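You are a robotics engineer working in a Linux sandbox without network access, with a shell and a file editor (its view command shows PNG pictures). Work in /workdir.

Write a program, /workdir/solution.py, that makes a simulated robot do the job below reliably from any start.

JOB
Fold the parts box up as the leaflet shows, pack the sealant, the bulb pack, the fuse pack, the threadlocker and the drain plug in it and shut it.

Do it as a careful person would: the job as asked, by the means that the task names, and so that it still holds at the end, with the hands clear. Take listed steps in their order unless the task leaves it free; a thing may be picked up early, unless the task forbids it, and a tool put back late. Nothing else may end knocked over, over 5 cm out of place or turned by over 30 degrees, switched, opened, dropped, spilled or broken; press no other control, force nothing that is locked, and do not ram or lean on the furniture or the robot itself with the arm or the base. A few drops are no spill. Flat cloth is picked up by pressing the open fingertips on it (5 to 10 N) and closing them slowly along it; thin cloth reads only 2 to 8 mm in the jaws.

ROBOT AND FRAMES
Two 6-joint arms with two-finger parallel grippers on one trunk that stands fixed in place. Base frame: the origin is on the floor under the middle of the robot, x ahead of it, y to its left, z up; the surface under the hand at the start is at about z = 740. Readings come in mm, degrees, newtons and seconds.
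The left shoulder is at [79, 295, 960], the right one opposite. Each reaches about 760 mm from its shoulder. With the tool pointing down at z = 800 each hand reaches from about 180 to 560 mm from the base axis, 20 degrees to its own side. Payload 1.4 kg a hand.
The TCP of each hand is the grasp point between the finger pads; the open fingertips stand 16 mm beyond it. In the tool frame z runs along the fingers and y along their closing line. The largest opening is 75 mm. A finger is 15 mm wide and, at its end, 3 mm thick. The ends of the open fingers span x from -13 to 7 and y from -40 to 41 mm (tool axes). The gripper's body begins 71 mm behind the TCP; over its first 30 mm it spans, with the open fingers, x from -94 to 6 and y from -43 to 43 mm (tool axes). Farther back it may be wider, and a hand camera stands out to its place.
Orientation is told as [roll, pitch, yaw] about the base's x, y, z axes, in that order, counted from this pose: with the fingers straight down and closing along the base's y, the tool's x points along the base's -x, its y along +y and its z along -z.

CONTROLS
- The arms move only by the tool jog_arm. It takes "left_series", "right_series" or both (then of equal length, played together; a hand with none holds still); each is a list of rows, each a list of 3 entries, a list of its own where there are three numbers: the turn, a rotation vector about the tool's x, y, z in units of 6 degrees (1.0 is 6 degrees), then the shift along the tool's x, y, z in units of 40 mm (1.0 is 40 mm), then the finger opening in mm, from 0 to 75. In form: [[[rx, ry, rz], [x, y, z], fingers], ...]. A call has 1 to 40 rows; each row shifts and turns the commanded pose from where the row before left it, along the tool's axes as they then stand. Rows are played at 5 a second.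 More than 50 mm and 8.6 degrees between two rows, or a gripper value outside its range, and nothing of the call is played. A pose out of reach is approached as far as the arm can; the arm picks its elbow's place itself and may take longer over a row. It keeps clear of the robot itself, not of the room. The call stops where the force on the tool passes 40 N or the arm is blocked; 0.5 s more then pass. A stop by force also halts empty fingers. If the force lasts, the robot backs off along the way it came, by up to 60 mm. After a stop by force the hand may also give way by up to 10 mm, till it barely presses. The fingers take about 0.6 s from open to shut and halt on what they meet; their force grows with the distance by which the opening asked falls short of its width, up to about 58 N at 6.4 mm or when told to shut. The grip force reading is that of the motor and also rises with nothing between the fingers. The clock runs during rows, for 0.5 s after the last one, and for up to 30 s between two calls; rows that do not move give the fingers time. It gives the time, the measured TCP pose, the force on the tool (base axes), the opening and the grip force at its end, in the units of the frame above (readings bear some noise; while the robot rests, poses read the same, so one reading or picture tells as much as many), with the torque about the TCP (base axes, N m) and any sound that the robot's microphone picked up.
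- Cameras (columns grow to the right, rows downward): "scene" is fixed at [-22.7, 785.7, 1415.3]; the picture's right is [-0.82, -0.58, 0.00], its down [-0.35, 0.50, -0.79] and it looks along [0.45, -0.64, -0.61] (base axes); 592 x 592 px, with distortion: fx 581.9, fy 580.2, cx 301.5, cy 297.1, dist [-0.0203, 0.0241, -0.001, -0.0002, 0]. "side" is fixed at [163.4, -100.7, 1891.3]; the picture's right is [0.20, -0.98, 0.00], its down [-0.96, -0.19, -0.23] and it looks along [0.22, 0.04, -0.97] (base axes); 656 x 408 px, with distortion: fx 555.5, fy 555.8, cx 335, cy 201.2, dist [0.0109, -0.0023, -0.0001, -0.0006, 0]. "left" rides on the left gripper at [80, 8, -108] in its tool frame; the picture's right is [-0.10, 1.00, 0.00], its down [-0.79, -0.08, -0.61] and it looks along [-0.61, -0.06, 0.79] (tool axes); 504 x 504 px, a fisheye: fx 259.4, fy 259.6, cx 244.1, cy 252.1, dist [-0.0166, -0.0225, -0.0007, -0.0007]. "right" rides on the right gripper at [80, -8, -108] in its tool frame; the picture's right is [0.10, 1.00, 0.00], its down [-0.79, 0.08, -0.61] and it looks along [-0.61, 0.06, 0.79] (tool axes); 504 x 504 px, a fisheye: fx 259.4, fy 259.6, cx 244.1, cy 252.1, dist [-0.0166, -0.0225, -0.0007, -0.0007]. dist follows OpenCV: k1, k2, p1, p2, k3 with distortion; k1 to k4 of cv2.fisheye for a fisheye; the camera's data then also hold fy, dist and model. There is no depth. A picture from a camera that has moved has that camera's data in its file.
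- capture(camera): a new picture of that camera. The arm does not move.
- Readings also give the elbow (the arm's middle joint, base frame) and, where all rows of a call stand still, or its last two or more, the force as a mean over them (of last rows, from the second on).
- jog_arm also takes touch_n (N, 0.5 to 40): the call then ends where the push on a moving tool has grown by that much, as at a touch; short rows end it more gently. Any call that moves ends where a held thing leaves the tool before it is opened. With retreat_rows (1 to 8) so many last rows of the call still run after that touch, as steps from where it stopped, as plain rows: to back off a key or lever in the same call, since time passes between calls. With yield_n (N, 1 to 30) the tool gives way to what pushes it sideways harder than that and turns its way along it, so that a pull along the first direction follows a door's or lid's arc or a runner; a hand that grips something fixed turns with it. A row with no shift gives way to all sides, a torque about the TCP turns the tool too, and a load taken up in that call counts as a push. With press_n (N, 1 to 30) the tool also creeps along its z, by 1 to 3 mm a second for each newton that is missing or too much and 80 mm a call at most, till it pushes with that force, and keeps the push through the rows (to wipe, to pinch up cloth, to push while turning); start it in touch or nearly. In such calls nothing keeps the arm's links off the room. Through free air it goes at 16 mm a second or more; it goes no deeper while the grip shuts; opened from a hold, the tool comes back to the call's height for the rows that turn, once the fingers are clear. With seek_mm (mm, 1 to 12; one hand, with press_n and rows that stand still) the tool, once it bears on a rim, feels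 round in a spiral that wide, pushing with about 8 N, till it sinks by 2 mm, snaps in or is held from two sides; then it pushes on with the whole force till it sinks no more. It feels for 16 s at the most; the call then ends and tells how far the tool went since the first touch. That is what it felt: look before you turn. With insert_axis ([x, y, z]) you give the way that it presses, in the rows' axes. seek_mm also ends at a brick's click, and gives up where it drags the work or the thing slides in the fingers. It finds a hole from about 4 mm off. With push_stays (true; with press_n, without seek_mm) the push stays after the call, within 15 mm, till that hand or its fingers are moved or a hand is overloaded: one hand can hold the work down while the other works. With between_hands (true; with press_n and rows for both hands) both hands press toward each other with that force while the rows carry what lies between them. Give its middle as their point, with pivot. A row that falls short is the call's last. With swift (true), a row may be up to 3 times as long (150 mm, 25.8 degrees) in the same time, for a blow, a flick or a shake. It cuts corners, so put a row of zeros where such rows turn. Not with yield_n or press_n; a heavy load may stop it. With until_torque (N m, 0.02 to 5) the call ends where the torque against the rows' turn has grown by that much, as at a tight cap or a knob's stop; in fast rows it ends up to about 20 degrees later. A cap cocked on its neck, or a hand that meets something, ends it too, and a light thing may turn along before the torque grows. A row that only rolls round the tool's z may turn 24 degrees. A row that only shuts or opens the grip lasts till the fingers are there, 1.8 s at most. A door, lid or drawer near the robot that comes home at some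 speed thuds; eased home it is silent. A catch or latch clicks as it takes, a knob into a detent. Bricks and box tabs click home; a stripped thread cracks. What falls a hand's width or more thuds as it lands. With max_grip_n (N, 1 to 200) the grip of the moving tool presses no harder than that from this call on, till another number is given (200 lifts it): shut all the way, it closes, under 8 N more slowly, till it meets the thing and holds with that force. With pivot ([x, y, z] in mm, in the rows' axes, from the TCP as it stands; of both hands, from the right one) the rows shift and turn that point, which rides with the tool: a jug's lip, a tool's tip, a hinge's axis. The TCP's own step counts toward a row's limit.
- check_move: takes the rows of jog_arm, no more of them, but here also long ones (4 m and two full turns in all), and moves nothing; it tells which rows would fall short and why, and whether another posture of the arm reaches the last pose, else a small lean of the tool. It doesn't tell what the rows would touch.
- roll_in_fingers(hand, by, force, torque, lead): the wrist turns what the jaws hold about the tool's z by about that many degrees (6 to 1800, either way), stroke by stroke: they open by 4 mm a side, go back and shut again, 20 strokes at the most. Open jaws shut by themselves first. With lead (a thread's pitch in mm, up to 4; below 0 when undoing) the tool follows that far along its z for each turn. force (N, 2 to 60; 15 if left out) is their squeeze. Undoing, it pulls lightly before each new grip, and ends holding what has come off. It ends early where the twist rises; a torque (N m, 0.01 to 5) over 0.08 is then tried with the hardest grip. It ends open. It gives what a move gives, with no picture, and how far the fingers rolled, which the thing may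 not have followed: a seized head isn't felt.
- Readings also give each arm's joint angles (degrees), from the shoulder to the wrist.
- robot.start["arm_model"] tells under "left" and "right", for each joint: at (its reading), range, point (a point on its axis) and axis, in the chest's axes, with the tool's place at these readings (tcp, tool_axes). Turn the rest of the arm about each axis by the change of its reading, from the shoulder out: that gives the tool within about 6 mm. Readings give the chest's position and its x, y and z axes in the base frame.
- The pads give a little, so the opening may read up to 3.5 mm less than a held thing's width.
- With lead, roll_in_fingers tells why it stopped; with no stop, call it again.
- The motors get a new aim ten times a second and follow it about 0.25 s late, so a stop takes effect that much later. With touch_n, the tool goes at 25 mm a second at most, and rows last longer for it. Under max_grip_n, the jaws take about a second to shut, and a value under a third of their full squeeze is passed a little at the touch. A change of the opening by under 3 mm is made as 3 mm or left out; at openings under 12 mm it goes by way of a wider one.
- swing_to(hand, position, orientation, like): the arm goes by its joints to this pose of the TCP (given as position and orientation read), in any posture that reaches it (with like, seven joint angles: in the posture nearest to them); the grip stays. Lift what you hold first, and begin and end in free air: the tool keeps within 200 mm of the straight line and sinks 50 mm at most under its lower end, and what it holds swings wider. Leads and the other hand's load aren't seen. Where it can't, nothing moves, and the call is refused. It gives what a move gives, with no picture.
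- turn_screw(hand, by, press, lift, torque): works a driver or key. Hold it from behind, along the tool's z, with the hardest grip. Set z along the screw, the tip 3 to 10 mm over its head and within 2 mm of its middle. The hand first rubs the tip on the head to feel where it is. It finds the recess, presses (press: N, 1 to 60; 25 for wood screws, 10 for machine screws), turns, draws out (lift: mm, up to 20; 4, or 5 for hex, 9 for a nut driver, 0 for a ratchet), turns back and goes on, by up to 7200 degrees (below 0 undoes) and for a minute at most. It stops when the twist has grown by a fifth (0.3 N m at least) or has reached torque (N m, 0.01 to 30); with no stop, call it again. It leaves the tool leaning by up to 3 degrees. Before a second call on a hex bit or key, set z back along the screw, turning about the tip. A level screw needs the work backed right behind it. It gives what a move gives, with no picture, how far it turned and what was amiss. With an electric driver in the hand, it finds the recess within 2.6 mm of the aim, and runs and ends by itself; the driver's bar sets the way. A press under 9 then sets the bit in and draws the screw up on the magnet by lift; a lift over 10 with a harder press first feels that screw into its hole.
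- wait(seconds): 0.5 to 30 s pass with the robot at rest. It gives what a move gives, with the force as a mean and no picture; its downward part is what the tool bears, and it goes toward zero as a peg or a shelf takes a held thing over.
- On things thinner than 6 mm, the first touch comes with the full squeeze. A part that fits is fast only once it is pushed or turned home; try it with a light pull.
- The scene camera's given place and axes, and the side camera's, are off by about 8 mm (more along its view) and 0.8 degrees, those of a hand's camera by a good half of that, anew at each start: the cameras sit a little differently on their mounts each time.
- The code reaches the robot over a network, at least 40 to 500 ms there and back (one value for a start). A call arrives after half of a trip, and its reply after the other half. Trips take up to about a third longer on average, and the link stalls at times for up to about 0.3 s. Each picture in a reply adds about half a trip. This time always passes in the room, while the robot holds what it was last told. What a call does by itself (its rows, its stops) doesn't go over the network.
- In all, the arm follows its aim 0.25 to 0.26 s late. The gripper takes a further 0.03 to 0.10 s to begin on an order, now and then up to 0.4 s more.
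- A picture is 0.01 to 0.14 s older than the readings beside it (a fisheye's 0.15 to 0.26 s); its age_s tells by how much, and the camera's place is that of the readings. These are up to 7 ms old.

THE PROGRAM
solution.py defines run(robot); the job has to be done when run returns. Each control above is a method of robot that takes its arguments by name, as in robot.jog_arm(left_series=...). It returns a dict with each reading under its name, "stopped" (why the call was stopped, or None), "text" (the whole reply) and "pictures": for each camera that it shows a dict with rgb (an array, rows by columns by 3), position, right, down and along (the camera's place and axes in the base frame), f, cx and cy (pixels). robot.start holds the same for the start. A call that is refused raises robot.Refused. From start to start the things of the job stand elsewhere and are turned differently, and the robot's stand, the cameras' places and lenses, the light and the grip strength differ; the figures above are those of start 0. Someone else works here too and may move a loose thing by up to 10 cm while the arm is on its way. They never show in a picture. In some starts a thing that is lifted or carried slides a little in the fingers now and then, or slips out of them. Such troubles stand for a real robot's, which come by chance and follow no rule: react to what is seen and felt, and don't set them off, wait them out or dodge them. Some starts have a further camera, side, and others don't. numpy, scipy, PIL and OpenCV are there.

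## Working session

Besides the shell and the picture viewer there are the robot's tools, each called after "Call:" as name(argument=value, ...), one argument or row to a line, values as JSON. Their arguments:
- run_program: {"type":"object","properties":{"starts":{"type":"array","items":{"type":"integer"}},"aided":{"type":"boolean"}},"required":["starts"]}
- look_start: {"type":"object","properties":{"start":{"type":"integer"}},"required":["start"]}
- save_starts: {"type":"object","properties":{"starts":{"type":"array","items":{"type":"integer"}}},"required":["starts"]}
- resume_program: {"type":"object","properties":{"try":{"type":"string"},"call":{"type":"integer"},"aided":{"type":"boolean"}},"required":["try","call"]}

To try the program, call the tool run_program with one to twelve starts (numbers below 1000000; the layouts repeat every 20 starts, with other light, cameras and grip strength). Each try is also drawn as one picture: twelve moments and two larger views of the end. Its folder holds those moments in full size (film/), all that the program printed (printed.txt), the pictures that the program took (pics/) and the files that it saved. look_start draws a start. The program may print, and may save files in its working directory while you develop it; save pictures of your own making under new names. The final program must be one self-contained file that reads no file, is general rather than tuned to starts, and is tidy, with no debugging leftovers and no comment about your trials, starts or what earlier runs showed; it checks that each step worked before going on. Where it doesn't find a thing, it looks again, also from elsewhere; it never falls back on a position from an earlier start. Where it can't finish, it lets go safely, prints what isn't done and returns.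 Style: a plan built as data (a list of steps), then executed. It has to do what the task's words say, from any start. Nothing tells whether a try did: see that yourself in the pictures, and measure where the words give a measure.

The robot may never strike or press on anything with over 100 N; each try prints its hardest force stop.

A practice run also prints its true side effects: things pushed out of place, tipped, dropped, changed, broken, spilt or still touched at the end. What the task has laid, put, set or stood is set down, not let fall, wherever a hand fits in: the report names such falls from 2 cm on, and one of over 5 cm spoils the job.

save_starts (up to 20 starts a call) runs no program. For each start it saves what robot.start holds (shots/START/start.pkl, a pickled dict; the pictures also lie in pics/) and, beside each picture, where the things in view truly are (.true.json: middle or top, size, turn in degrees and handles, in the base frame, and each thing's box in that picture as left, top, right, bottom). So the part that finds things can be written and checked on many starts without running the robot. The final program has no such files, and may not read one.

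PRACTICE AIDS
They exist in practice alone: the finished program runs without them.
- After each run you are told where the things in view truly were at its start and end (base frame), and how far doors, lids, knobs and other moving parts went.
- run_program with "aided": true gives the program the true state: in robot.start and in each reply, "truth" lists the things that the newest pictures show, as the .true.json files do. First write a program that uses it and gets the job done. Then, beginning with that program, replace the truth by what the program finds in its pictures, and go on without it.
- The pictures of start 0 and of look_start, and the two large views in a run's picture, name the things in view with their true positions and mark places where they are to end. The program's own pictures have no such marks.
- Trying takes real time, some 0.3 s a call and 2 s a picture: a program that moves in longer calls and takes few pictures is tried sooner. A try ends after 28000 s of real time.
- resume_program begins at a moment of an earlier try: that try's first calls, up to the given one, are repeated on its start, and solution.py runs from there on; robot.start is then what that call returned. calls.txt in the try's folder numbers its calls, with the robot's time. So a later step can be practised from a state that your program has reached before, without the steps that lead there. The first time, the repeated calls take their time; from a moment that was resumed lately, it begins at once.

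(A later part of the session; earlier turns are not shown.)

View /workdir/v/m.png

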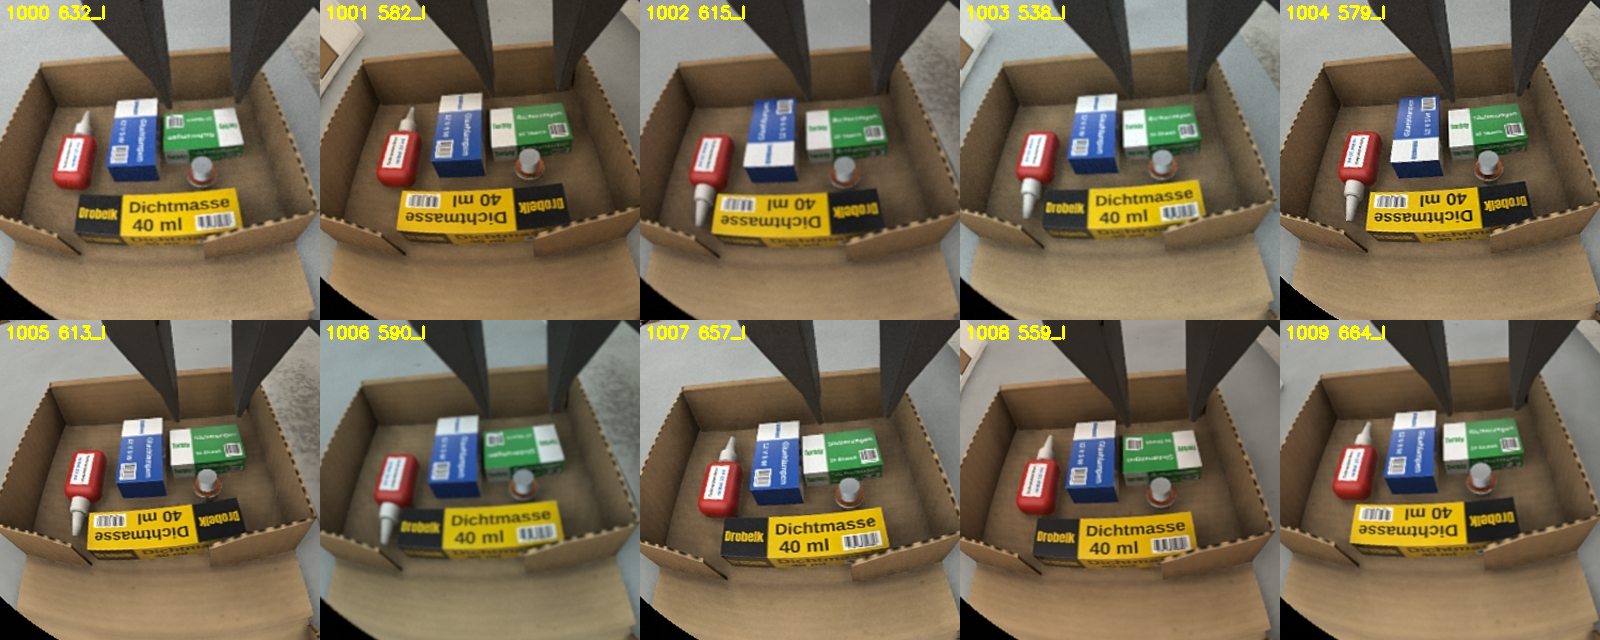

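Call:
run_program(
  starts=[1010,1011,1012,1013,1014,1015,1016,1017,1018,1019],
  aided=false,
)

```text
start 1010: the program ran to its end; ended at 1289 s after 561 calls; force stops 0; side effects: none; picture: runs/114_start1010/film.png
truly, at the start (base frame, mm): parts box middle [468.0, -142.0, 741.0], turned 26.0 degrees; sealant middle [396.0, -414.0, 751.0], turned 17.0 degrees; parts box inside top [468.0, -140.0, 743.0], turned 26.0 degrees; bulb pack middle [552.0, -448.0, 751.0], turned 150.0 degrees; fuse pack middle [702.0, -467.0, 749.0], turned 85.0 degrees; threadlocker middle [547.0, 233.0, 750.0], turned -17.0 degrees; drain plug middle [670.0, 329.0, 751.0], turned -179.0 degrees; parts box left lid wing middle [269.0, 1.0, 741.0], turned to 0.0 degrees (shut 90.0, open 0.0); parts box lid middle [377.0, 49.0, 741.0], turned to 0.0 degrees (shut 90.0, open 0.0); parts box lid flap middle [334.0, 137.0, 741.0], turned to 0.0 degrees (shut 90.0, open 0.0); parts box left back ear middle [306.0, -100.0, 741.0], turned to 0.0 degrees (shut 90.0, open 0.0); parts box back wall middle [421.0, -44.0, 741.0], turned to -0.0 degrees (shut 90.0, open 0.0); parts box left front ear middle [400.0, -294.0, 741.0], turned to -0.0 degrees (shut 90.0, open 0.0); parts box left side middle [353.0, -197.0, 741.0], turned to 0.0 degrees (shut 90.0, open 0.0); parts box right lid wing middle [481.0, 103.0, 741.0], turned to 0.0 degrees (shut 90.0, open 0.0); parts box right back ear middle [537.0, 11.0, 741.0], turned to 0.0 degrees (shut 90.0, open 0.0)
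truly, at the end (base frame, mm): parts box middle [374.0, -41.0, 741.0], turned -2.0 degrees; sealant middle [362.0, 12.0, 754.0], turned -2.0 degrees; parts box inside top [374.0, -39.0, 743.0], turned -2.0 degrees; bulb pack middle [378.0, -64.0, 754.0], turned -91.0 degrees; fuse pack middle [324.0, -60.0, 752.0], turned 179.0 degrees; threadlocker middle [427.0, -55.0, 753.0], turned -92.0 degrees; drain plug middle [329.0, -22.0, 754.0], turned 87.0 degrees; parts box wall top middle [371.0, -120.0, 795.0], turned to 88.1 degrees (shut 90.0, open 0.0); parts box front wall middle [371.0, -123.0, 768.0], turned to 89.5 degrees (shut 90.0, open 0.0); parts box left front ear middle [299.0, -117.0, 768.0], turned to 89.6 degrees (shut 90.0, open 0.0); parts box inner wall middle [371.0, -116.0, 769.0], turned to 91.2 degrees (shut 90.0, open 0.0); parts box lid flap middle [371.0, -111.0, 773.0], turned to 87.4 degrees (shut 90.0, open 0.0); parts box right front ear middle [443.0, -122.0, 768.0], turned to 89.6 degrees (shut 90.0, open 0.0); parts box lid middle [374.0, -34.0, 795.0], turned to 92.3 degrees (shut 90.0, open 0.0); parts box left back ear middle [304.0, 40.0, 768.0], turned to 89.5 degrees (shut 90.0, open 0.0); parts box back wall middle [377.0, 41.0, 768.0], turned to 87.6 degrees (shut 90.0, open 0.0)
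truly, parts that move: parts box left lid wing turns from 90 (shut) to 0 (open) degrees: 0 at the start, 0 to 172 on the way, 95.7 at the end; parts box lid turns from 90 (shut) to 0 (open) degrees: 0 at the start, -1.3 to 92.3 on the way, 92.3 at the end; parts box lid flap turns from 90 (shut) to 0 (open) degrees: 0 at the start, -5.8 to 117.2 on the way, 87.4 at the end; parts box left back ear turns from 90 (shut) to 0 (open) degrees: 0 at the start, -72.3 to 155.3 on the way, 89.5 at the end; parts box back wall turns from 90 (shut) to 0 (open) degrees: -0 at the start, -1.1 to 87.6 on the way, 87.6 at the end; parts box left front ear turns from 90 (shut) to 0 (open) degrees: -0 at the start, -68.7 to 151.8 on the way, 89.6 at the end; parts box left side turns from 90 (shut) to 0 (open) degrees: 0 at the start, 0 to 159 on the way, 90.1 at the end; parts box right lid wing turns from 90 (shut) to 0 (open) degrees: 0 at the start, 0 to 172 on the way, 97.5 at the end
The box is folded, packed and shut.

start 1011: the program ran to its end; ended at 1261 s after 563 calls; force stops 0; side effects: none; picture: runs/114_start1011/film.png
truly, at the start (base frame, mm): parts box middle [433.0, 45.0, 741.0], turned 29.0 degrees; sealant middle [704.0, -301.0, 751.0], turned 166.0 degrees; parts box inside top [432.0, 46.0, 743.0], turned 29.0 degrees; bulb pack middle [315.0, -259.0, 751.0], turned 129.0 degrees; fuse pack middle [591.0, -386.0, 749.0], turned 58.0 degrees; threadlocker middle [343.0, 450.0, 750.0], turned -27.0 degrees; drain plug middle [463.0, 432.0, 751.0], turned 25.0 degrees; parts box left front ear middle [374.0, -112.0, 741.0], turned to -0.0 degrees (shut 90.0, open 0.0); parts box left back ear middle [268.0, 75.0, 741.0],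 turned to 0.0 degrees (shut 90.0, open 0.0); parts box back wall middle [379.0, 139.0, 741.0], turned to -0.0 degrees (shut 90.0, open 0.0); parts box left lid wing middle [225.0, 174.0, 741.0], turned to 0.0 degrees (shut 90.0, open 0.0); parts box lid middle [329.0, 229.0, 741.0], turned to 0.0 degrees (shut 90.0, open 0.0); parts box left side middle [321.0, -18.0, 741.0], turned to 0.0 degrees (shut 90.0, open 0.0); parts box lid flap middle [280.0, 315.0, 741.0], turned to 0.0 degrees (shut 90.0, open 0.0); parts box right lid wing middle [429.0, 289.0, 741.0], turned to 0.0 degrees (shut 90.0, open 0.0); parts box right back ear middle [491.0, 201.0, 741.0], turned to 0.0 degrees (shut 90.0, open 0.0)
truly, at the end (base frame, mm): parts box middle [369.0, -45.0, 741.0], turned -2.0 degrees; sealant middle [362.0, 11.0, 754.0], turned 179.0 degrees; parts box inside top [369.0, -44.0, 743.0], turned -2.0 degrees; bulb pack middle [373.0, -65.0, 754.0], turned -92.0 degrees; fuse pack middle [318.0, -63.0, 752.0], turned 178.0 degrees; threadlocker middle [424.0, -61.0, 753.0], turned -92.0 degrees; drain plug middle [324.0, -24.0, 754.0], turned -67.0 degrees; parts box wall top middle [365.0, -124.0, 795.0], turned to 86.4 degrees (shut 90.0, open 0.0); parts box front wall middle [365.0, -127.0, 768.0], turned to 89.5 degrees (shut 90.0, open 0.0); parts box inner wall middle [365.0, -120.0, 769.0], turned to 93.2 degrees (shut 90.0, open 0.0); parts box left front ear middle [293.0, -121.0, 768.0], turned to 89.6 degrees (shut 90.0, open 0.0); parts box lid flap middle [366.0, -116.0, 771.0], turned to 86.5 degrees (shut 90.0, open 0.0); parts box right front ear middle [437.0, -127.0, 768.0], turned to 89.6 degrees (shut 90.0, open 0.0); parts box lid middle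 [369.0, -38.0, 794.0], turned to 92.9 degrees (shut 90.0, open 0.0); parts box left back ear middle [299.0, 36.0, 768.0], turned to 89.6 degrees (shut 90.0, open 0.0); parts box back wall middle [372.0, 37.0, 768.0], turned to 87.7 degrees (shut 90.0, open 0.0)
truly, parts that move: parts box left front ear turns from 90 (shut) to 0 (open) degrees: -0 at the start, -69.7 to 151.6 on the way, 89.6 at the end; parts box left back ear turns from 90 (shut) to 0 (open) degrees: 0 at the start, -72.8 to 155 on the way, 89.6 at the end; parts box back wall turns from 90 (shut) to 0 (open) degrees: -0 at the start, -1.1 to 87.7 on the way, 87.7 at the end; parts box left lid wing turns from 90 (shut) to 0 (open) degrees: 0 at the start, 0 to 172 on the way, 95.4 at the end; parts box lid turns from 90 (shut) to 0 (open) degrees: 0 at the start, -1.8 to 92.9 on the way, 92.9 at the end; parts box left side turns from 90 (shut) to 0 (open) degrees: 0 at the start, 0 to 159.2 on the way, 89.4 at the end; parts box lid flap turns from 90 (shut) to 0 (open) degrees: 0 at the start, -5.7 to 113.4 on the way, 86.5 at the end; parts box right lid wing turns from 90 (shut) to 0 (open) degrees: 0 at the start, 0 to 172 on the way, 97.5 at the end
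The box is folded, packed and shut.

start 1012: the program ran to its end; ended at 1330 s after 632 calls; force stops 0; side effects: none; picture: runs/114_start1012/film.png
truly, at the start (base frame, mm): parts box middle [288.0, -94.0, 741.0], turned -5.0 degrees; sealant middle [474.0, -387.0, 751.0], turned -168.0 degrees; parts box inside top [288.0, -92.0, 743.0], turned -5.0 degrees; bulb pack middle [358.0, -357.0, 751.0], turned -22.0 degrees; fuse pack middle [344.0, -517.0, 749.0], turned -180.0 degrees; threadlocker middle [337.0, 346.0, 750.0], turned 19.0 degrees; drain plug middle [467.0, 276.0, 751.0], turned -38.0 degrees; parts box inner wall middle [274.0, -261.0, 741.0], turned to -0.0 degrees (shut 90.0, open 0.0); parts box wall top middle [276.0, -232.0, 741.0], turned to -0.0 degrees (shut 90.0, open 0.0); parts box front wall middle [279.0, -202.0, 741.0], turned to -0.0 degrees (shut 90.0, open 0.0); parts box right front ear middle [406.0, -212.0, 741.0], turned to -0.0 degrees (shut 90.0, open 0.0); parts box left front ear middle [151.0, -190.0, 741.0], turned to -0.0 degrees (shut 90.0, open 0.0); parts box right side middle [415.0, -105.0, 741.0], turned to 0.0 degrees (shut 90.0, open 0.0); parts box lid flap middle [314.0, 215.0, 741.0], turned to 0.0 degrees (shut 90.0, open 0.0); parts box left side middle [160.0, -83.0, 741.0], turned to 0.0 degrees (shut 90.0, open 0.0); parts box back wall middle [297.0, 14.0, 741.0], turned to -0.0 degrees (shut 90.0, open 0.0)
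truly, at the end (base frame, mm): parts box middle [367.0, -35.0, 741.0], turned 0.0 degrees; parts box inside top [367.0, -33.0, 743.0], turned 0.0 degrees; bulb pack middle [373.0, -55.0, 754.0], turned 91.0 degrees; threadlocker middle [422.0, -49.0, 753.0], turned -90.0 degrees; drain plug middle [320.0, -19.0, 754.0], turned -134.0 degrees; parts box wall top middle [367.0, -114.0, 795.0], turned to 86.7 degrees (shut 90.0, open 0.0); parts box front wall middle [367.0, -117.0, 768.0], turned to 89.5 degrees (shut 90.0, open 0.0); parts box left front ear middle [295.0, -114.0, 768.0], turned to 89.6 degrees (shut 90.0, open 0.0); parts box inner wall middle [367.0, -110.0, 769.0], turned to 92.5 degrees (shut 90.0, open 0.0); parts box lid flap middle [367.0, -105.0, 773.0], turned to 87.5 degrees (shut 90.0, open 0.0); parts box right front ear middle [439.0, -113.0, 768.0], turned to 89.6 degrees (shut 90.0, open 0.0); parts box back wall middle [366.0, 48.0, 768.0], turned to 87.6 degrees (shut 90.0, open 0.0); parts box left back ear middle [294.0, 43.0, 768.0], turned to 89.5 degrees (shut 90.0, open 0.0); parts box lid middle [367.0, -28.0, 795.0], turned to 92.3 degrees (shut 90.0, open 0.0); parts box left lid wing middle [272.0, -32.0, 774.0], turned to 95.0 degrees (shut 90.0, open 0.0); parts box left side middle [265.0, -36.0, 768.0], turned to 90.0 degrees (shut 90.0, open 0.0)
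truly, parts that move: parts box inner wall turns from 90 (shut) to 0 (open) degrees: -0 at the start, -0 to 107.8 on the way, 92.5 at the end; parts box wall top turns from 90 (shut) to 0 (open) degrees: -0 at the start, -0 to 97.9 on the way, 86.7 at the end; parts box front wall turns from 90 (shut) to 0 (open) degrees: -0 at the start, -1.1 to 90.5 on the way, 89.5 at the end; parts box right front ear turns from 90 (shut) to 0 (open) degrees: -0 at the start, -68.6 to 151.3 on the way, 89.6 at the end; parts box left front ear turns from 90 (shut) to 0 (open) degrees: -0 at the start, -69.1 to 151.5 on the way, 89.6 at the end; parts box right side turns from 90 (shut) to 0 (open) degrees: 0 at the start, 0 to 159.1 on the way, 90.5 at the end; parts box lid flap turns from 90 (shut) to 0 (open) degrees: 0 at the start, -5.3 to 116.6 on the way, 87.5 at the end; parts box left side turns from 90 (shut) to 0 (open) degrees: 0 at the start, 0 to 158.8 on the way, 90 at the end
The box is folded, packed and shut.

start 1013: the program ran to its end; ended at 1254 s after 610 calls; force stops 1, the hardest at 40 N; side effects: none; picture: runs/114_start1013/film.png
truly, at the start (base frame, mm): parts box middle [391.0, -147.0, 741.0], turned 14.0 degrees; sealant middle [238.0, -336.0, 751.0], turned -82.0 degrees; parts box inside top [391.0, -145.0, 743.0], turned 14.0 degrees; bulb pack middle [632.0, -450.0, 751.0], turned -46.0 degrees; fuse pack middle [368.0, -441.0, 749.0], turned 86.0 degrees; threadlocker middle [576.0, 255.0, 750.0], turned -77.0 degrees; drain plug middle [437.0, 315.0, 751.0], turned 55.0 degrees; parts box lid flap middle [315.0, 154.0, 741.0], turned to 0.0 degrees (shut 90.0, open 0.0); parts box left front ear middle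 [294.0, -282.0, 741.0], turned to -0.0 degrees (shut 90.0, open 0.0); parts box lid middle [339.0, 58.0, 741.0], turned to 0.0 degrees (shut 90.0, open 0.0); parts box right lid wing middle [452.0, 90.0, 741.0], turned to 0.0 degrees (shut 90.0, open 0.0); parts box inner wall middle [432.0, -309.0, 741.0], turned to -0.0 degrees (shut 90.0, open 0.0); parts box wall top middle [425.0, -280.0, 741.0], turned to -0.0 degrees (shut 90.0, open 0.0); parts box left lid wing middle [225.0, 33.0, 741.0], turned to 0.0 degrees (shut 90.0, open 0.0); parts box front wall middle [418.0, -251.0, 741.0], turned to -0.0 degrees (shut 90.0, open 0.0)
truly, at the end (base frame, mm): parts box middle [373.0, -37.0, 741.0], turned 0.0 degrees; sealant middle [360.0, 18.0, 754.0], turned 0.0 degrees; parts box inside top [373.0, -35.0, 743.0], turned 0.0 degrees; bulb pack middle [378.0, -55.0, 754.0], turned 89.0 degrees; fuse pack middle [321.0, -57.0, 752.0], turned -180.0 degrees; threadlocker middle [428.0, -49.0, 753.0], turned -90.0 degrees; drain plug middle [326.0, -18.0, 754.0], turned -93.0 degrees; parts box wall top middle [372.0, -115.0, 795.0], turned to 88.6 degrees (shut 90.0, open 0.0); parts box front wall middle [372.0, -119.0, 768.0], turned to 89.5 degrees (shut 90.0, open 0.0); parts box left front ear middle [300.0, -115.0, 768.0], turned to 89.6 degrees (shut 90.0, open 0.0); parts box inner wall middle [372.0, -112.0, 769.0], turned to 90.6 degrees (shut 90.0, open 0.0); parts box lid flap middle [372.0, -107.0, 773.0], turned to 87.4 degrees (shut 90.0, open 0.0); parts box right front ear middle [444.0, -116.0, 768.0], turned to 89.6 degrees (shut 90.0, open 0.0); parts box back wall middle [373.0, 46.0, 768.0], turned to 87.6 degrees (shut 90.0, open 0.0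); parts box left back ear middle [301.0, 42.0, 768.0], turned to 89.5 degrees (shut 90.0, open 0.0); parts box lid middle [373.0, -30.0, 795.0], turned to 92.3 degrees (shut 90.0, open 0.0)
truly, parts that move: parts box lid flap turns from 90 (shut) to 0 (open) degrees: 0 at the start, -5.8 to 117.7 on the way, 87.4 at the end; parts box left front ear turns from 90 (shut) to 0 (open) degrees: -0 at the start, -68.8 to 151.4 on the way, 89.6 at the end; parts box lid turns from 90 (shut) to 0 (open) degrees: 0 at the start, -0.8 to 92.3 on the way, 92.3 at the end; parts box right lid wing turns from 90 (shut) to 0 (open) degrees: 0 at the start, 0 to 172 on the way, 96.9 at the end; parts box inner wall turns from 90 (shut) to 0 (open) degrees: -0 at the start, -0 to 111.5 on the way, 90.6 at the end; parts box wall top turns from 90 (shut) to 0 (open) degrees: -0 at the start, -0.3 to 98 on the way, 88.6 at the end; parts box left lid wing turns from 90 (shut) to 0 (open) degrees: 0 at the start, 0 to 172 on the way, 94.6 at the end; parts box front wall turns from 90 (shut) to 0 (open) degrees: -0 at the start, -0 to 90.5 on the way, 89.5 at the end
While trying to lift the far side: a move was cut short: stopped in row 13 (right hand): the force on the tool passed its limit at 40 N (the readings are from after the stop); the commanded pose is now the measured one.
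The box is folded, packed and shut.

start 1014: the program ran to its end; ended at 1263 s after 594 calls; force stops 0; side effects: none; picture: runs/114_start1014/film.png
truly, at the start (base frame, mm): parts box middle [334.0, 32.0, 741.0], turned -17.0 degrees; sealant middle [492.0, -147.0, 751.0], turned -99.0 degrees; parts box inside top [334.0, 33.0, 743.0], turned -17.0 degrees; bulb pack middle [297.0, -254.0, 751.0], turned 112.0 degrees; fuse pack middle [416.0, -240.0, 749.0], turned 92.0 degrees; threadlocker middle [281.0, 497.0, 750.0], turned -114.0 degrees; drain plug middle [494.0, 399.0, 751.0], turned 122.0 degrees; parts box back wall middle [365.0, 135.0, 741.0], turned to -0.0 degrees (shut 90.0, open 0.0); parts box lid middle [395.0, 234.0, 741.0], turned to 0.0 degrees (shut 90.0, open 0.0); parts box left back ear middle [242.0, 171.0, 741.0], turned to 0.0 degrees (shut 90.0, open 0.0); parts box left lid wing middle [283.0, 271.0, 741.0], turned to 0.0 degrees (shut 90.0, open 0.0); parts box front wall middle [303.0, -72.0, 741.0], turned to -0.0 degrees (shut 90.0, open 0.0); parts box wall top middle [294.0, -101.0, 741.0], turned to -0.0 degrees (shut 90.0, open 0.0); parts box inner wall middle [286.0, -129.0, 741.0], turned to -0.0 degrees (shut 90.0, open 0.0); parts box right back ear middle [487.0, 98.0, 741.0], turned to 0.0 degrees (shut 90.0, open 0.0); parts box right lid wing middle [508.0, 203.0, 741.0], turned to 0.0 degrees (shut 90.0, open 0.0)
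truly, at the end (base frame, mm): parts box middle [374.0, -30.0, 741.0], turned -1.0 degrees; sealant middle [363.0, 24.0, 754.0], turned 179.0 degrees; parts box inside top [374.0, -29.0, 743.0], turned -1.0 degrees; bulb pack middle [378.0, -50.0, 754.0], turned -91.0 degrees; fuse pack middle [323.0, -50.0, 752.0], turned 0.0 degrees; threadlocker middle [427.0, -10.0, 753.0], turned 89.0 degrees; drain plug middle [327.0, -13.0, 754.0], turned -1.0 degrees; parts box wall top middle [373.0, -109.0, 795.0], turned to 88.6 degrees (shut 90.0, open 0.0); parts box front wall middle [373.0, -112.0, 768.0], turned to 89.5 degrees (shut 90.0, open 0.0); parts box left front ear middle [301.0, -108.0, 768.0], turned to 89.6 degrees (shut 90.0, open 0.0); parts box inner wall middle [373.0, -105.0, 769.0], turned to 90.6 degrees (shut 90.0, open 0.0); parts box lid flap middle [373.0, -101.0, 772.0], turned to 87.3 degrees (shut 90.0, open 0.0); parts box right front ear middle [445.0, -110.0, 768.0], turned to 89.6 degrees (shut 90.0, open 0.0); parts box back wall middle [375.0, 52.0, 768.0], turned to 87.6 degrees (shut 90.0, open 0.0); parts box left back ear middle [303.0, 49.0, 768.0], turned to 89.5 degrees (shut 90.0, open 0.0); parts box lid middle [374.0, -23.0, 794.0], turned to 92.4 degrees (shut 90.0, open 0.0)
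truly, parts that move: parts box back wall turns from 90 (shut) to 0 (open) degrees: -0 at the start, -1.1 to 87.6 on the way, 87.6 at the end; parts box lid turns from 90 (shut) to 0 (open) degrees: 0 at the start, -1.4 to 92.4 on the way, 92.4 at the end; parts box left back ear turns from 90 (shut) to 0 (open) degrees: 0 at the start, -72.7 to 155.2 on the way, 89.5 at the end; parts box left lid wing turns from 90 (shut) to 0 (open) degrees: 0 at the start, 0 to 172 on the way, 95.1 at the end; parts box front wall turns from 90 (shut) to 0 (open) degrees: -0 at the start, -0.1 to 90.5 on the way, 89.5 at the end; parts box wall top turns from 90 (shut) to 0 (open) degrees: -0 at the start, -0 to 98 on the way, 88.6 at the end; parts box inner wall turns from 90 (shut) to 0 (open) degrees: -0 at the start, -0 to 111.2 on the way, 90.6 at the end; parts box right back ear turns from 90 (shut) to 0 (open) degrees: 0 at the start, -74.1 to 155.1 on the way, 88.7 at the end
The box is folded, packed and shut.

start 1015: the program ran to its end; ended at 1251 s after 576 calls; force stops 0; side effects: none; picture: runs/114_start1015/film.png
truly, at the start (base frame, mm): parts box middle [373.0, -148.0, 741.0], turned -14.0 degrees; sealant middle [467.0, -458.0, 751.0], turned 56.0 degrees; parts box inside top [373.0, -147.0, 743.0], turned -14.0 degrees; bulb pack middle [693.0, -339.0, 751.0], turned -76.0 degrees; fuse pack middle [293.0, -442.0, 749.0], turned -126.0 degrees; threadlocker middle [496.0, 308.0, 750.0], turned -16.0 degrees; drain plug middle [257.0, 165.0, 751.0], turned 86.0 degrees; parts box wall top middle [341.0, -283.0, 741.0], turned to -0.0 degrees (shut 90.0, open 0.0); parts box inner wall middle [334.0, -311.0, 741.0],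 turned to -0.0 degrees (shut 90.0, open 0.0); parts box left back ear middle [274.0, -14.0, 741.0], turned to 0.0 degrees (shut 90.0, open 0.0); parts box front wall middle [348.0, -253.0, 741.0], turned to -0.0 degrees (shut 90.0, open 0.0); parts box left lid wing middle [309.0, 88.0, 741.0], turned to 0.0 degrees (shut 90.0, open 0.0); parts box right front ear middle [472.0, -283.0, 741.0], turned to -0.0 degrees (shut 90.0, open 0.0); parts box back wall middle [398.0, -43.0, 741.0], turned to -0.0 degrees (shut 90.0, open 0.0); parts box left front ear middle [223.0, -223.0, 741.0], turned to -0.0 degrees (shut 90.0, open 0.0); parts box lid middle [423.0, 57.0, 741.0], turned to 0.0 degrees (shut 90.0, open 0.0)
truly, at the end (base frame, mm): parts box middle [368.0, -39.0, 741.0], turned -2.0 degrees; sealant middle [358.0, 15.0, 754.0], turned -2.0 degrees; parts box inside top [368.0, -37.0, 743.0], turned -2.0 degrees; bulb pack middle [372.0, -56.0, 754.0], turned 88.0 degrees; fuse pack middle [319.0, -58.0, 752.0], turned 178.0 degrees; threadlocker middle [422.0, -55.0, 753.0], turned -92.0 degrees; drain plug middle [323.0, -20.0, 754.0], turned -123.0 degrees; parts box wall top middle [365.0, -117.0, 795.0], turned to 88.2 degrees (shut 90.0, open 0.0); parts box front wall middle [365.0, -121.0, 768.0], turned to 89.5 degrees (shut 90.0, open 0.0); parts box left front ear middle [293.0, -115.0, 768.0], turned to 89.6 degrees (shut 90.0, open 0.0); parts box inner wall middle [366.0, -114.0, 769.0], turned to 91.1 degrees (shut 90.0, open 0.0); parts box lid flap middle [366.0, -109.0, 773.0], turned to 87.5 degrees (shut 90.0, open 0.0); parts box right front ear middle [437.0, -119.0, 768.0], turned to 89.6 degrees (shut 90.0, open 0.0); parts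 box lid middle [368.0, -32.0, 795.0], turned to 92.2 degrees (shut 90.0, open 0.0); parts box left back ear middle [298.0, 42.0, 768.0], turned to 89.5 degrees (shut 90.0, open 0.0); parts box back wall middle [370.0, 44.0, 768.0], turned to 87.6 degrees (shut 90.0, open 0.0)
truly, parts that move: parts box wall top turns from 90 (shut) to 0 (open) degrees: -0 at the start, -0 to 97.5 on the way, 88.2 at the end; parts box inner wall turns from 90 (shut) to 0 (open) degrees: -0 at the start, -0 to 111.5 on the way, 91.1 at the end; parts box left back ear turns from 90 (shut) to 0 (open) degrees: 0 at the start, -72.5 to 155.4 on the way, 89.5 at the end; parts box front wall turns from 90 (shut) to 0 (open) degrees: -0 at the start, -0.2 to 90.5 on the way, 89.5 at the end; parts box left lid wing turns from 90 (shut) to 0 (open) degrees: 0 at the start, 0 to 172 on the way, 95 at the end; parts box right front ear turns from 90 (shut) to 0 (open) degrees: -0 at the start, -69.1 to 151.6 on the way, 89.6 at the end; parts box back wall turns from 90 (shut) to 0 (open) degrees: -0 at the start, -1.6 to 87.6 on the way, 87.6 at the end; parts box left front ear turns from 90 (shut) to 0 (open) degrees: -0 at the start, -68.5 to 151.3 on the way, 89.6 at the end
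The box is folded, packed and shut.

start 1016: the program ran to its end; ended at 1410 s after 591 calls; force stops 0; side effects: none; picture: runs/114_start1016/film.png
truly, at the start (base frame, mm): parts box middle [384.0, 9.0, 741.0], turned -9.0 degrees; sealant middle [285.0, -258.0, 751.0], turned 161.0 degrees; parts box inside top [384.0, 11.0, 743.0], turned -9.0 degrees; bulb pack middle [405.0, -269.0, 751.0], turned -140.0 degrees; fuse pack middle [425.0, -374.0, 749.0], turned -123.0 degrees; threadlocker middle [415.0, 492.0, 750.0], turned 54.0 degrees; drain plug middle [496.0, 460.0, 751.0], turned 87.0 degrees; parts box front wall middle [367.0, -98.0, 741.0], turned to -0.0 degrees (shut 90.0, open 0.0); parts box wall top middle [362.0, -127.0, 741.0], turned to -0.0 degrees (shut 90.0, open 0.0); parts box inner wall middle [357.0, -156.0, 741.0], turned to -0.0 degrees (shut 90.0, open 0.0); parts box left front ear middle [241.0, -77.0, 741.0], turned to -0.0 degrees (shut 90.0, open 0.0); parts box left side middle [258.0, 30.0, 741.0], turned to 0.0 degrees (shut 90.0, open 0.0); parts box left back ear middle [275.0, 136.0, 741.0], turned to 0.0 degrees (shut 90.0, open 0.0); parts box right front ear middle [493.0, -117.0, 741.0], turned to -0.0 degrees (shut 90.0, open 0.0); parts box left lid wing middle [302.0, 240.0, 741.0], turned to 0.0 degrees (shut 90.0, open 0.0); parts box back wall middle [401.0, 116.0, 741.0], turned to -0.0 degrees (shut 90.0, open 0.0)
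truly, at the end (base frame, mm): parts box middle [370.0, -31.0, 741.0], turned -2.0 degrees; sealant middle [358.0, 24.0, 754.0], turned 178.0 degrees; parts box inside top [370.0, -30.0, 743.0], turned -2.0 degrees; bulb pack middle [374.0, -51.0, 754.0], turned -92.0 degrees; threadlocker middle [423.0, -44.0, 753.0], turned -91.0 degrees; drain plug middle [323.0, -11.0, 754.0], turned -65.0 degrees; parts box wall top middle [368.0, -110.0, 795.0], turned to 87.7 degrees (shut 90.0, open 0.0); parts box front wall middle [367.0, -113.0, 768.0], turned to 89.5 degrees (shut 90.0, open 0.0); parts box left front ear middle [295.0, -107.0, 768.0], turned to 89.6 degrees (shut 90.0, open 0.0); parts box inner wall middle [368.0, -106.0, 769.0], turned to 91.6 degrees (shut 90.0, open 0.0); parts box lid flap middle [368.0, -102.0, 773.0], turned to 87.4 degrees (shut 90.0, open 0.0); parts box right front ear middle [439.0, -112.0, 768.0], turned to 89.6 degrees (shut 90.0, open 0.0); parts box left back ear middle [301.0, 50.0, 768.0], turned to 89.5 degrees (shut 90.0, open 0.0); parts box back wall middle [373.0, 51.0, 768.0], turned to 87.6 degrees (shut 90.0, open 0.0); parts box lid middle [371.0, -24.0, 795.0], turned to 92.3 degrees (shut 90.0, open 0.0); parts box left lid wing middle [276.0, -24.0, 774.0], turned to 96.3 degrees (shut 90.0, open 0.0)
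truly, parts that move: parts box front wall turns from 90 (shut) to 0 (open) degrees: -0 at the start, -0.1 to 90.5 on the way, 89.5 at the end; parts box wall top turns from 90 (shut) to 0 (open) degrees: -0 at the start, -0.3 to 97.6 on the way, 87.7 at the end; parts box inner wall turns from 90 (shut) to 0 (open) degrees: -0 at the start, -0 to 111.2 on the way, 91.6 at the end; parts box left front ear turns from 90 (shut) to 0 (open) degrees: -0 at the start, -70.3 to 150.8 on the way, 89.6 at the end; parts box left side turns from 90 (shut) to 0 (open) degrees: 0 at the start, 0 to 159.1 on the way, 90 at the end; parts box left back ear turns from 90 (shut) to 0 (open) degrees: 0 at the start, -72.8 to 155 on the way, 89.5 at the end; parts box right front ear turns from 90 (shut) to 0 (open) degrees: -0 at the start, -69.6 to 152.1 on the way, 89.6 at the end; parts box left lid wing turns from 90 (shut) to 0 (open) degrees: 0 at the start, 0 to 172 on the way, 96.3 at the end
The box is folded, packed and shut.

start 1017: the program ran to its end; ended at 1545 s after 672 calls; force stops 0; side effects: none; picture: runs/114_start1017/film.png
truly, at the start (base frame, mm): parts box middle [295.0, -48.0, 741.0], turned -8.0 degrees; sealant middle [353.0, -336.0, 751.0], turned -135.0 degrees; parts box inside top [296.0, -46.0, 743.0], turned -8.0 degrees; bulb pack middle [533.0, -303.0, 751.0], turned -48.0 degrees; fuse pack middle [357.0, -486.0, 749.0], turned 144.0 degrees; threadlocker middle [535.0, 301.0, 750.0], turned -25.0 degrees; drain plug middle [369.0, 314.0, 751.0], turned 178.0 degrees; parts box back wall middle [311.0, 59.0, 741.0], turned to -0.0 degrees (shut 90.0, open 0.0); parts box left back ear middle [184.0, 77.0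, 741.0], turned to 0.0 degrees (shut 90.0, open 0.0); parts box left side middle [168.0, -29.0, 741.0], turned to 0.0 degrees (shut 90.0, open 0.0); parts box lid middle [326.0, 161.0, 741.0], turned to 0.0 degrees (shut 90.0, open 0.0); parts box left lid wing middle [210.0, 181.0, 741.0], turned to 0.0 degrees (shut 90.0, open 0.0); parts box right back ear middle [438.0, 40.0, 741.0], turned to 0.0 degrees (shut 90.0, open 0.0); parts box right side middle [422.0, -67.0, 741.0], turned to 0.0 degrees (shut 90.0, open 0.0); parts box front wall middle [280.0, -155.0, 741.0], turned to -0.0 degrees (shut 90.0, open 0.0); parts box left front ear middle [153.0, -136.0, 741.0], turned to -0.0 degrees (shut 90.0, open 0.0)
truly, at the end (base frame, mm): parts box middle [367.0, -38.0, 741.0], turned 0.0 degrees; sealant middle [354.0, 16.0, 754.0], turned -180.0 degrees; parts box inside top [367.0, -37.0, 743.0], turned 0.0 degrees; bulb pack middle [371.0, -57.0, 754.0], turned 90.0 degrees; drain plug middle [322.0, -24.0, 754.0], turned -149.0 degrees; parts box wall top middle [367.0, -117.0, 795.0], turned to 85.7 degrees (shut 90.0, open 0.0); parts box front wall middle [367.0, -120.0, 768.0], turned to 89.5 degrees (shut 90.0, open 0.0); parts box left front ear middle [295.0, -117.0, 768.0], turned to 89.6 degrees (shut 90.0, open 0.0); parts box inner wall middle [367.0, -113.0, 769.0], turned to 93.5 degrees (shut 90.0, open 0.0); parts box lid flap middle [367.0, -109.0, 766.0], turned to 85.1 degrees (shut 90.0, open 0.0); parts box right front ear middle [439.0, -117.0, 768.0], turned to 89.6 degrees (shut 90.0, open 0.0); parts box back wall middle [367.0, 44.0, 768.0], turned to 87.8 degrees (shut 90.0, open 0.0); parts box left back ear middle [295.0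, 40.0, 768.0], turned to 89.5 degrees (shut 90.0, open 0.0); parts box lid middle [367.0, -31.0, 791.0], turned to 94.7 degrees (shut 90.0, open 0.0); parts box left side middle [266.0, -38.0, 768.0], turned to 90.1 degrees (shut 90.0, open 0.0); parts box left lid wing middle [272.0, -34.0, 771.0], turned to 96.5 degrees (shut 90.0, open 0.0)
truly, parts that move: parts box back wall turns from 90 (shut) to 0 (open) degrees: -0 at the start, -1.4 to 87.8 on the way, 87.8 at the end; parts box left back ear turns from 90 (shut) to 0 (open) degrees: 0 at the start, -73 to 154.9 on the way, 89.5 at the end; parts box left side turns from 90 (shut) to 0 (open) degrees: 0 at the start, 0 to 159.2 on the way, 90.1 at the end; parts box lid turns from 90 (shut) to 0 (open) degrees: 0 at the start, -1.3 to 94.7 on the way, 94.7 at the end; parts box left lid wing turns from 90 (shut) to 0 (open) degrees: 0 at the start, 0 to 172 on the way, 96.5 at the end; parts box right back ear turns from 90 (shut) to 0 (open) degrees: 0 at the start, -73.6 to 155.6 on the way, 88.4 at the end; parts box right side turns from 90 (shut) to 0 (open) degrees: 0 at the start, 0 to 159.4 on the way, 90.5 at the end; parts box front wall turns from 90 (shut) to 0 (open) degrees: -0 at the start, -0.1 to 90.5 on the way, 89.5 at the end
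The box is folded, packed and shut.

start 1018: the program ran to its end; ended at 1416 s after 613 calls; force stops 0; side effects: none; picture: runs/114_start1018/film.png
truly, at the start (base frame, mm): parts box middle [433.0, 39.0, 741.0], turned -176.0 degrees; sealant middle [579.0, -342.0, 751.0], turned 100.0 degrees; parts box inside top [433.0, 37.0, 743.0], turned -176.0 degrees; bulb pack middle [504.0, -471.0, 751.0], turned 134.0 degrees; fuse pack middle [667.0, -386.0, 749.0], turned 82.0 degrees; threadlocker middle [654.0, 346.0, 750.0], turned -84.0 degrees; drain plug middle [594.0, 447.0, 751.0], turned -119.0 degrees; parts box lid flap middle [452.0, -271.0, 741.0], turned to 0.0 degrees (shut 90.0, open 0.0); parts box inner wall middle [422.0, 206.0, 741.0], turned to -0.0 degrees (shut 90.0, open 0.0); parts box wall top middle [424.0, 176.0, 741.0], turned to -0.0 degrees (shut 90.0, open 0.0); parts box right lid wing middle [329.0, -183.0, 741.0], turned to 0.0 degrees (shut 90.0, open 0.0); parts box front wall middle [426.0, 147.0, 741.0], turned to -0.0 degrees (shut 90.0, open 0.0); parts box right front ear middle [298.0, 138.0, 741.0], turned to -0.0 degrees (shut 90.0, open 0.0)
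truly, at the end (base frame, mm): parts box middle [380.0, 38.0, 741.0], turned 179.0 degrees; sealant middle [368.0, -15.0, 754.0], turned 0.0 degrees; parts box inside top [380.0, 36.0, 743.0], turned 179.0 degrees; bulb pack middle [389.0, 62.0, 754.0], turned -94.0 degrees; fuse pack middle [339.0, 60.0, 752.0], turned 179.0 degrees; threadlocker middle [433.0, 46.0, 753.0], turned 89.0 degrees; drain plug middle [332.0, 18.0, 754.0], turned 122.0 degrees; parts box wall top middle [381.0, 116.0, 795.0], turned to 88.9 degrees (shut 90.0, open 0.0); parts box right front ear middle [309.0, 117.0, 768.0], turned to 89.6 degrees (shut 90.0, open 0.0); parts box front wall middle [381.0, 120.0, 768.0], turned to 89.5 degrees (shut 90.0, open 0.0); parts box inner wall middle [381.0, 113.0, 769.0], turned to 90.3 degrees (shut 90.0, open 0.0); parts box lid flap middle [381.0, 108.0, 766.0], turned to 85.1 degrees (shut 90.0, open 0.0); parts box left front ear middle [453.0, 115.0, 768.0], turned to 89.6 degrees (shut 90.0, open 0.0); parts box back wall middle [379.0, -45.0, 768.0], turned to 87.8 degrees (shut 90.0, open 0.0); parts box lid middle [380.0, 31.0, 791.0], turned to 94.7 degrees (shut 90.0, open 0.0); parts box right back ear middle [307.0, -40.0, 768.0], turned to 89.5 degrees (shut 90.0, open 0.0)
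truly, parts that move: parts box lid flap turns from 90 (shut) to 0 (open) degrees: 0 at the start, -6.7 to 115 on the way, 85.1 at the end; parts box inner wall turns from 90 (shut) to 0 (open) degrees: -0 at the start, -0 to 111.4 on the way, 90.3 at the end; parts box wall top turns from 90 (shut) to 0 (open) degrees: -0 at the start, -0.1 to 98.1 on the way, 88.9 at the end; parts box right lid wing turns from 90 (shut) to 0 (open) degrees: 0 at the start, 0 to 172 on the way, 95.3 at the end; parts box front wall turns from 90 (shut) to 0 (open) degrees: -0 at the start, -0.5 to 90.5 on the way, 89.5 at the end; parts box right front ear turns from 90 (shut) to 0 (open) degrees: -0 at the start, -67.5 to 151.1 on the way, 89.6 at the end; parts box lid turns from 90 (shut) to 0 (open) degrees: 0 at the start, -1.3 to 94.7 on the way, 94.7 at the end; parts box right back ear turns from 90 (shut) to 0 (open) degrees: 0 at the start, -71.7 to 155.5 on the way, 89.5 at the end
The box is folded, packed and shut.

start 1019: the program ran to its end; ended at 1319 s after 544 calls; force stops 0; side effects: none; picture: runs/114_start1019/film.png
truly, at the start (base frame, mm): parts box middle [420.0, -193.0, 741.0], turned 5.0 degrees; sealant middle [403.0, -548.0, 751.0], turned 172.0 degrees; parts box inside top [420.0, -191.0, 743.0], turned 5.0 degrees; bulb pack middle [416.0, -442.0, 751.0], turned 29.0 degrees; fuse pack middle [526.0, -461.0, 749.0], turned 35.0 degrees; threadlocker middle [373.0, 213.0, 750.0], turned 124.0 degrees; drain plug middle [683.0, 219.0, 751.0], turned -46.0 degrees; parts box left lid wing middle [286.0, 12.0, 741.0], turned to 0.0 degrees (shut 90.0, open 0.0); parts box left back ear middle [284.0, -96.0, 741.0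], turned to 0.0 degrees (shut 90.0, open 0.0); parts box lid middle [403.0, 18.0, 741.0], turned to 0.0 degrees (shut 90.0, open 0.0); parts box back wall middle [412.0, -85.0, 741.0], turned to -0.0 degrees (shut 90.0, open 0.0); parts box left side middle [293.0, -203.0, 741.0], turned to 0.0 degrees (shut 90.0, open 0.0); parts box lid flap middle [395.0, 116.0, 741.0], turned to 0.0 degrees (shut 90.0, open 0.0); parts box right lid wing middle [520.0, 31.0, 741.0], turned to 0.0 degrees (shut 90.0, open 0.0); parts box right back ear middle [539.0, -75.0, 741.0], turned to 0.0 degrees (shut 90.0, open 0.0); parts box left front ear middle [302.0, -310.0, 741.0], turned to -0.0 degrees (shut 90.0, open 0.0)
truly, at the end (base frame, mm): parts box middle [370.0, -39.0, 741.0], turned -1.0 degrees; sealant middle [356.0, 15.0, 754.0], turned 180.0 degrees; bulb pack middle [373.0, -60.0, 754.0], turned 90.0 degrees; fuse pack middle [320.0, -59.0, 752.0], turned -1.0 degrees; threadlocker middle [425.0, -20.0, 753.0], turned 89.0 degrees; drain plug middle [324.0, -21.0, 754.0], turned -107.0 degrees; parts box wall top middle [369.0, -118.0, 795.0], turned to 88.5 degrees (shut 90.0, open 0.0); parts box front wall middle [368.0, -121.0, 768.0], turned to 89.5 degrees (shut 90.0, open 0.0); parts box left front ear middle [297.0, -117.0, 768.0], turned to 89.6 degrees (shut 90.0, open 0.0); parts box inner wall middle [369.0, -114.0, 769.0], turned to 91.1 degrees (shut 90.0, open 0.0); parts box lid flap middle [369.0, -110.0, 773.0], turned to 87.0 degrees (shut 90.0, open 0.0); parts box right front ear middle [440.0, -119.0, 768.0], turned to 89.6 degrees (shut 90.0, open 0.0); parts box lid middle [370.0, -32.0, 795.0], turned to 92.3 degrees (shut 90.0, open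 0.0); parts box back wall middle [371.0, 43.0, 768.0], turned to 87.6 degrees (shut 90.0, open 0.0); parts box left back ear middle [299.0, 40.0, 768.0], turned to 89.5 degrees (shut 90.0, open 0.0); parts box left lid wing middle [275.0, -34.0, 774.0], turned to 96.1 degrees (shut 90.0, open 0.0)
truly, parts that move: parts box left lid wing turns from 90 (shut) to 0 (open) degrees: 0 at the start, 0 to 172 on the way, 96.1 at the end; parts box left back ear turns from 90 (shut) to 0 (open) degrees: 0 at the start, -71.8 to 155.8 on the way, 89.5 at the end; parts box lid turns from 90 (shut) to 0 (open) degrees: 0 at the start, -1.3 to 92.3 on the way, 92.3 at the end; parts box back wall turns from 90 (shut) to 0 (open) degrees: -0 at the start, -1.2 to 87.6 on the way, 87.6 at the end; parts box left side turns from 90 (shut) to 0 (open) degrees: 0 at the start, 0 to 158.8 on the way, 90.3 at the end; parts box lid flap turns from 90 (shut) to 0 (open) degrees: 0 at the start, -5.3 to 112.8 on the way, 87 at the end; parts box right lid wing turns from 90 (shut) to 0 (open) degrees: 0 at the start, 0 to 172 on the way, 97.9 at the end; parts box right back ear turns from 90 (shut) to 0 (open) degrees: 0 at the start, -73.4 to 155.2 on the way, 89.3 at the end
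The box is folded, packed and shut.
```

```bash
cd /workdir && python dev/packed.py 114 10 && cp v/m.png v/m1.png && python - <<'E'
import glob,cv2,numpy as np,os
ims=[]
for d in sorted(glob.glob('/workdir/runs/11[34]_*')):
    f=sorted(glob.glob(d+'/film/*.png'))[-1];m=cv2.imread(f)
    m=cv2.resize(m,(300,300),interpolation=cv2.INTER_AREA)
    cv2.putText(m,d.split('start')[1],(5,18),0,.55,(0,255,255),2);ims.append(m)
cv2.imwrite('/workdir/v/m.png',np.vstack([np.hstack(ims[i:i+5]) for i in range(0,20,5)]))
E
```

```text
(no output)
```

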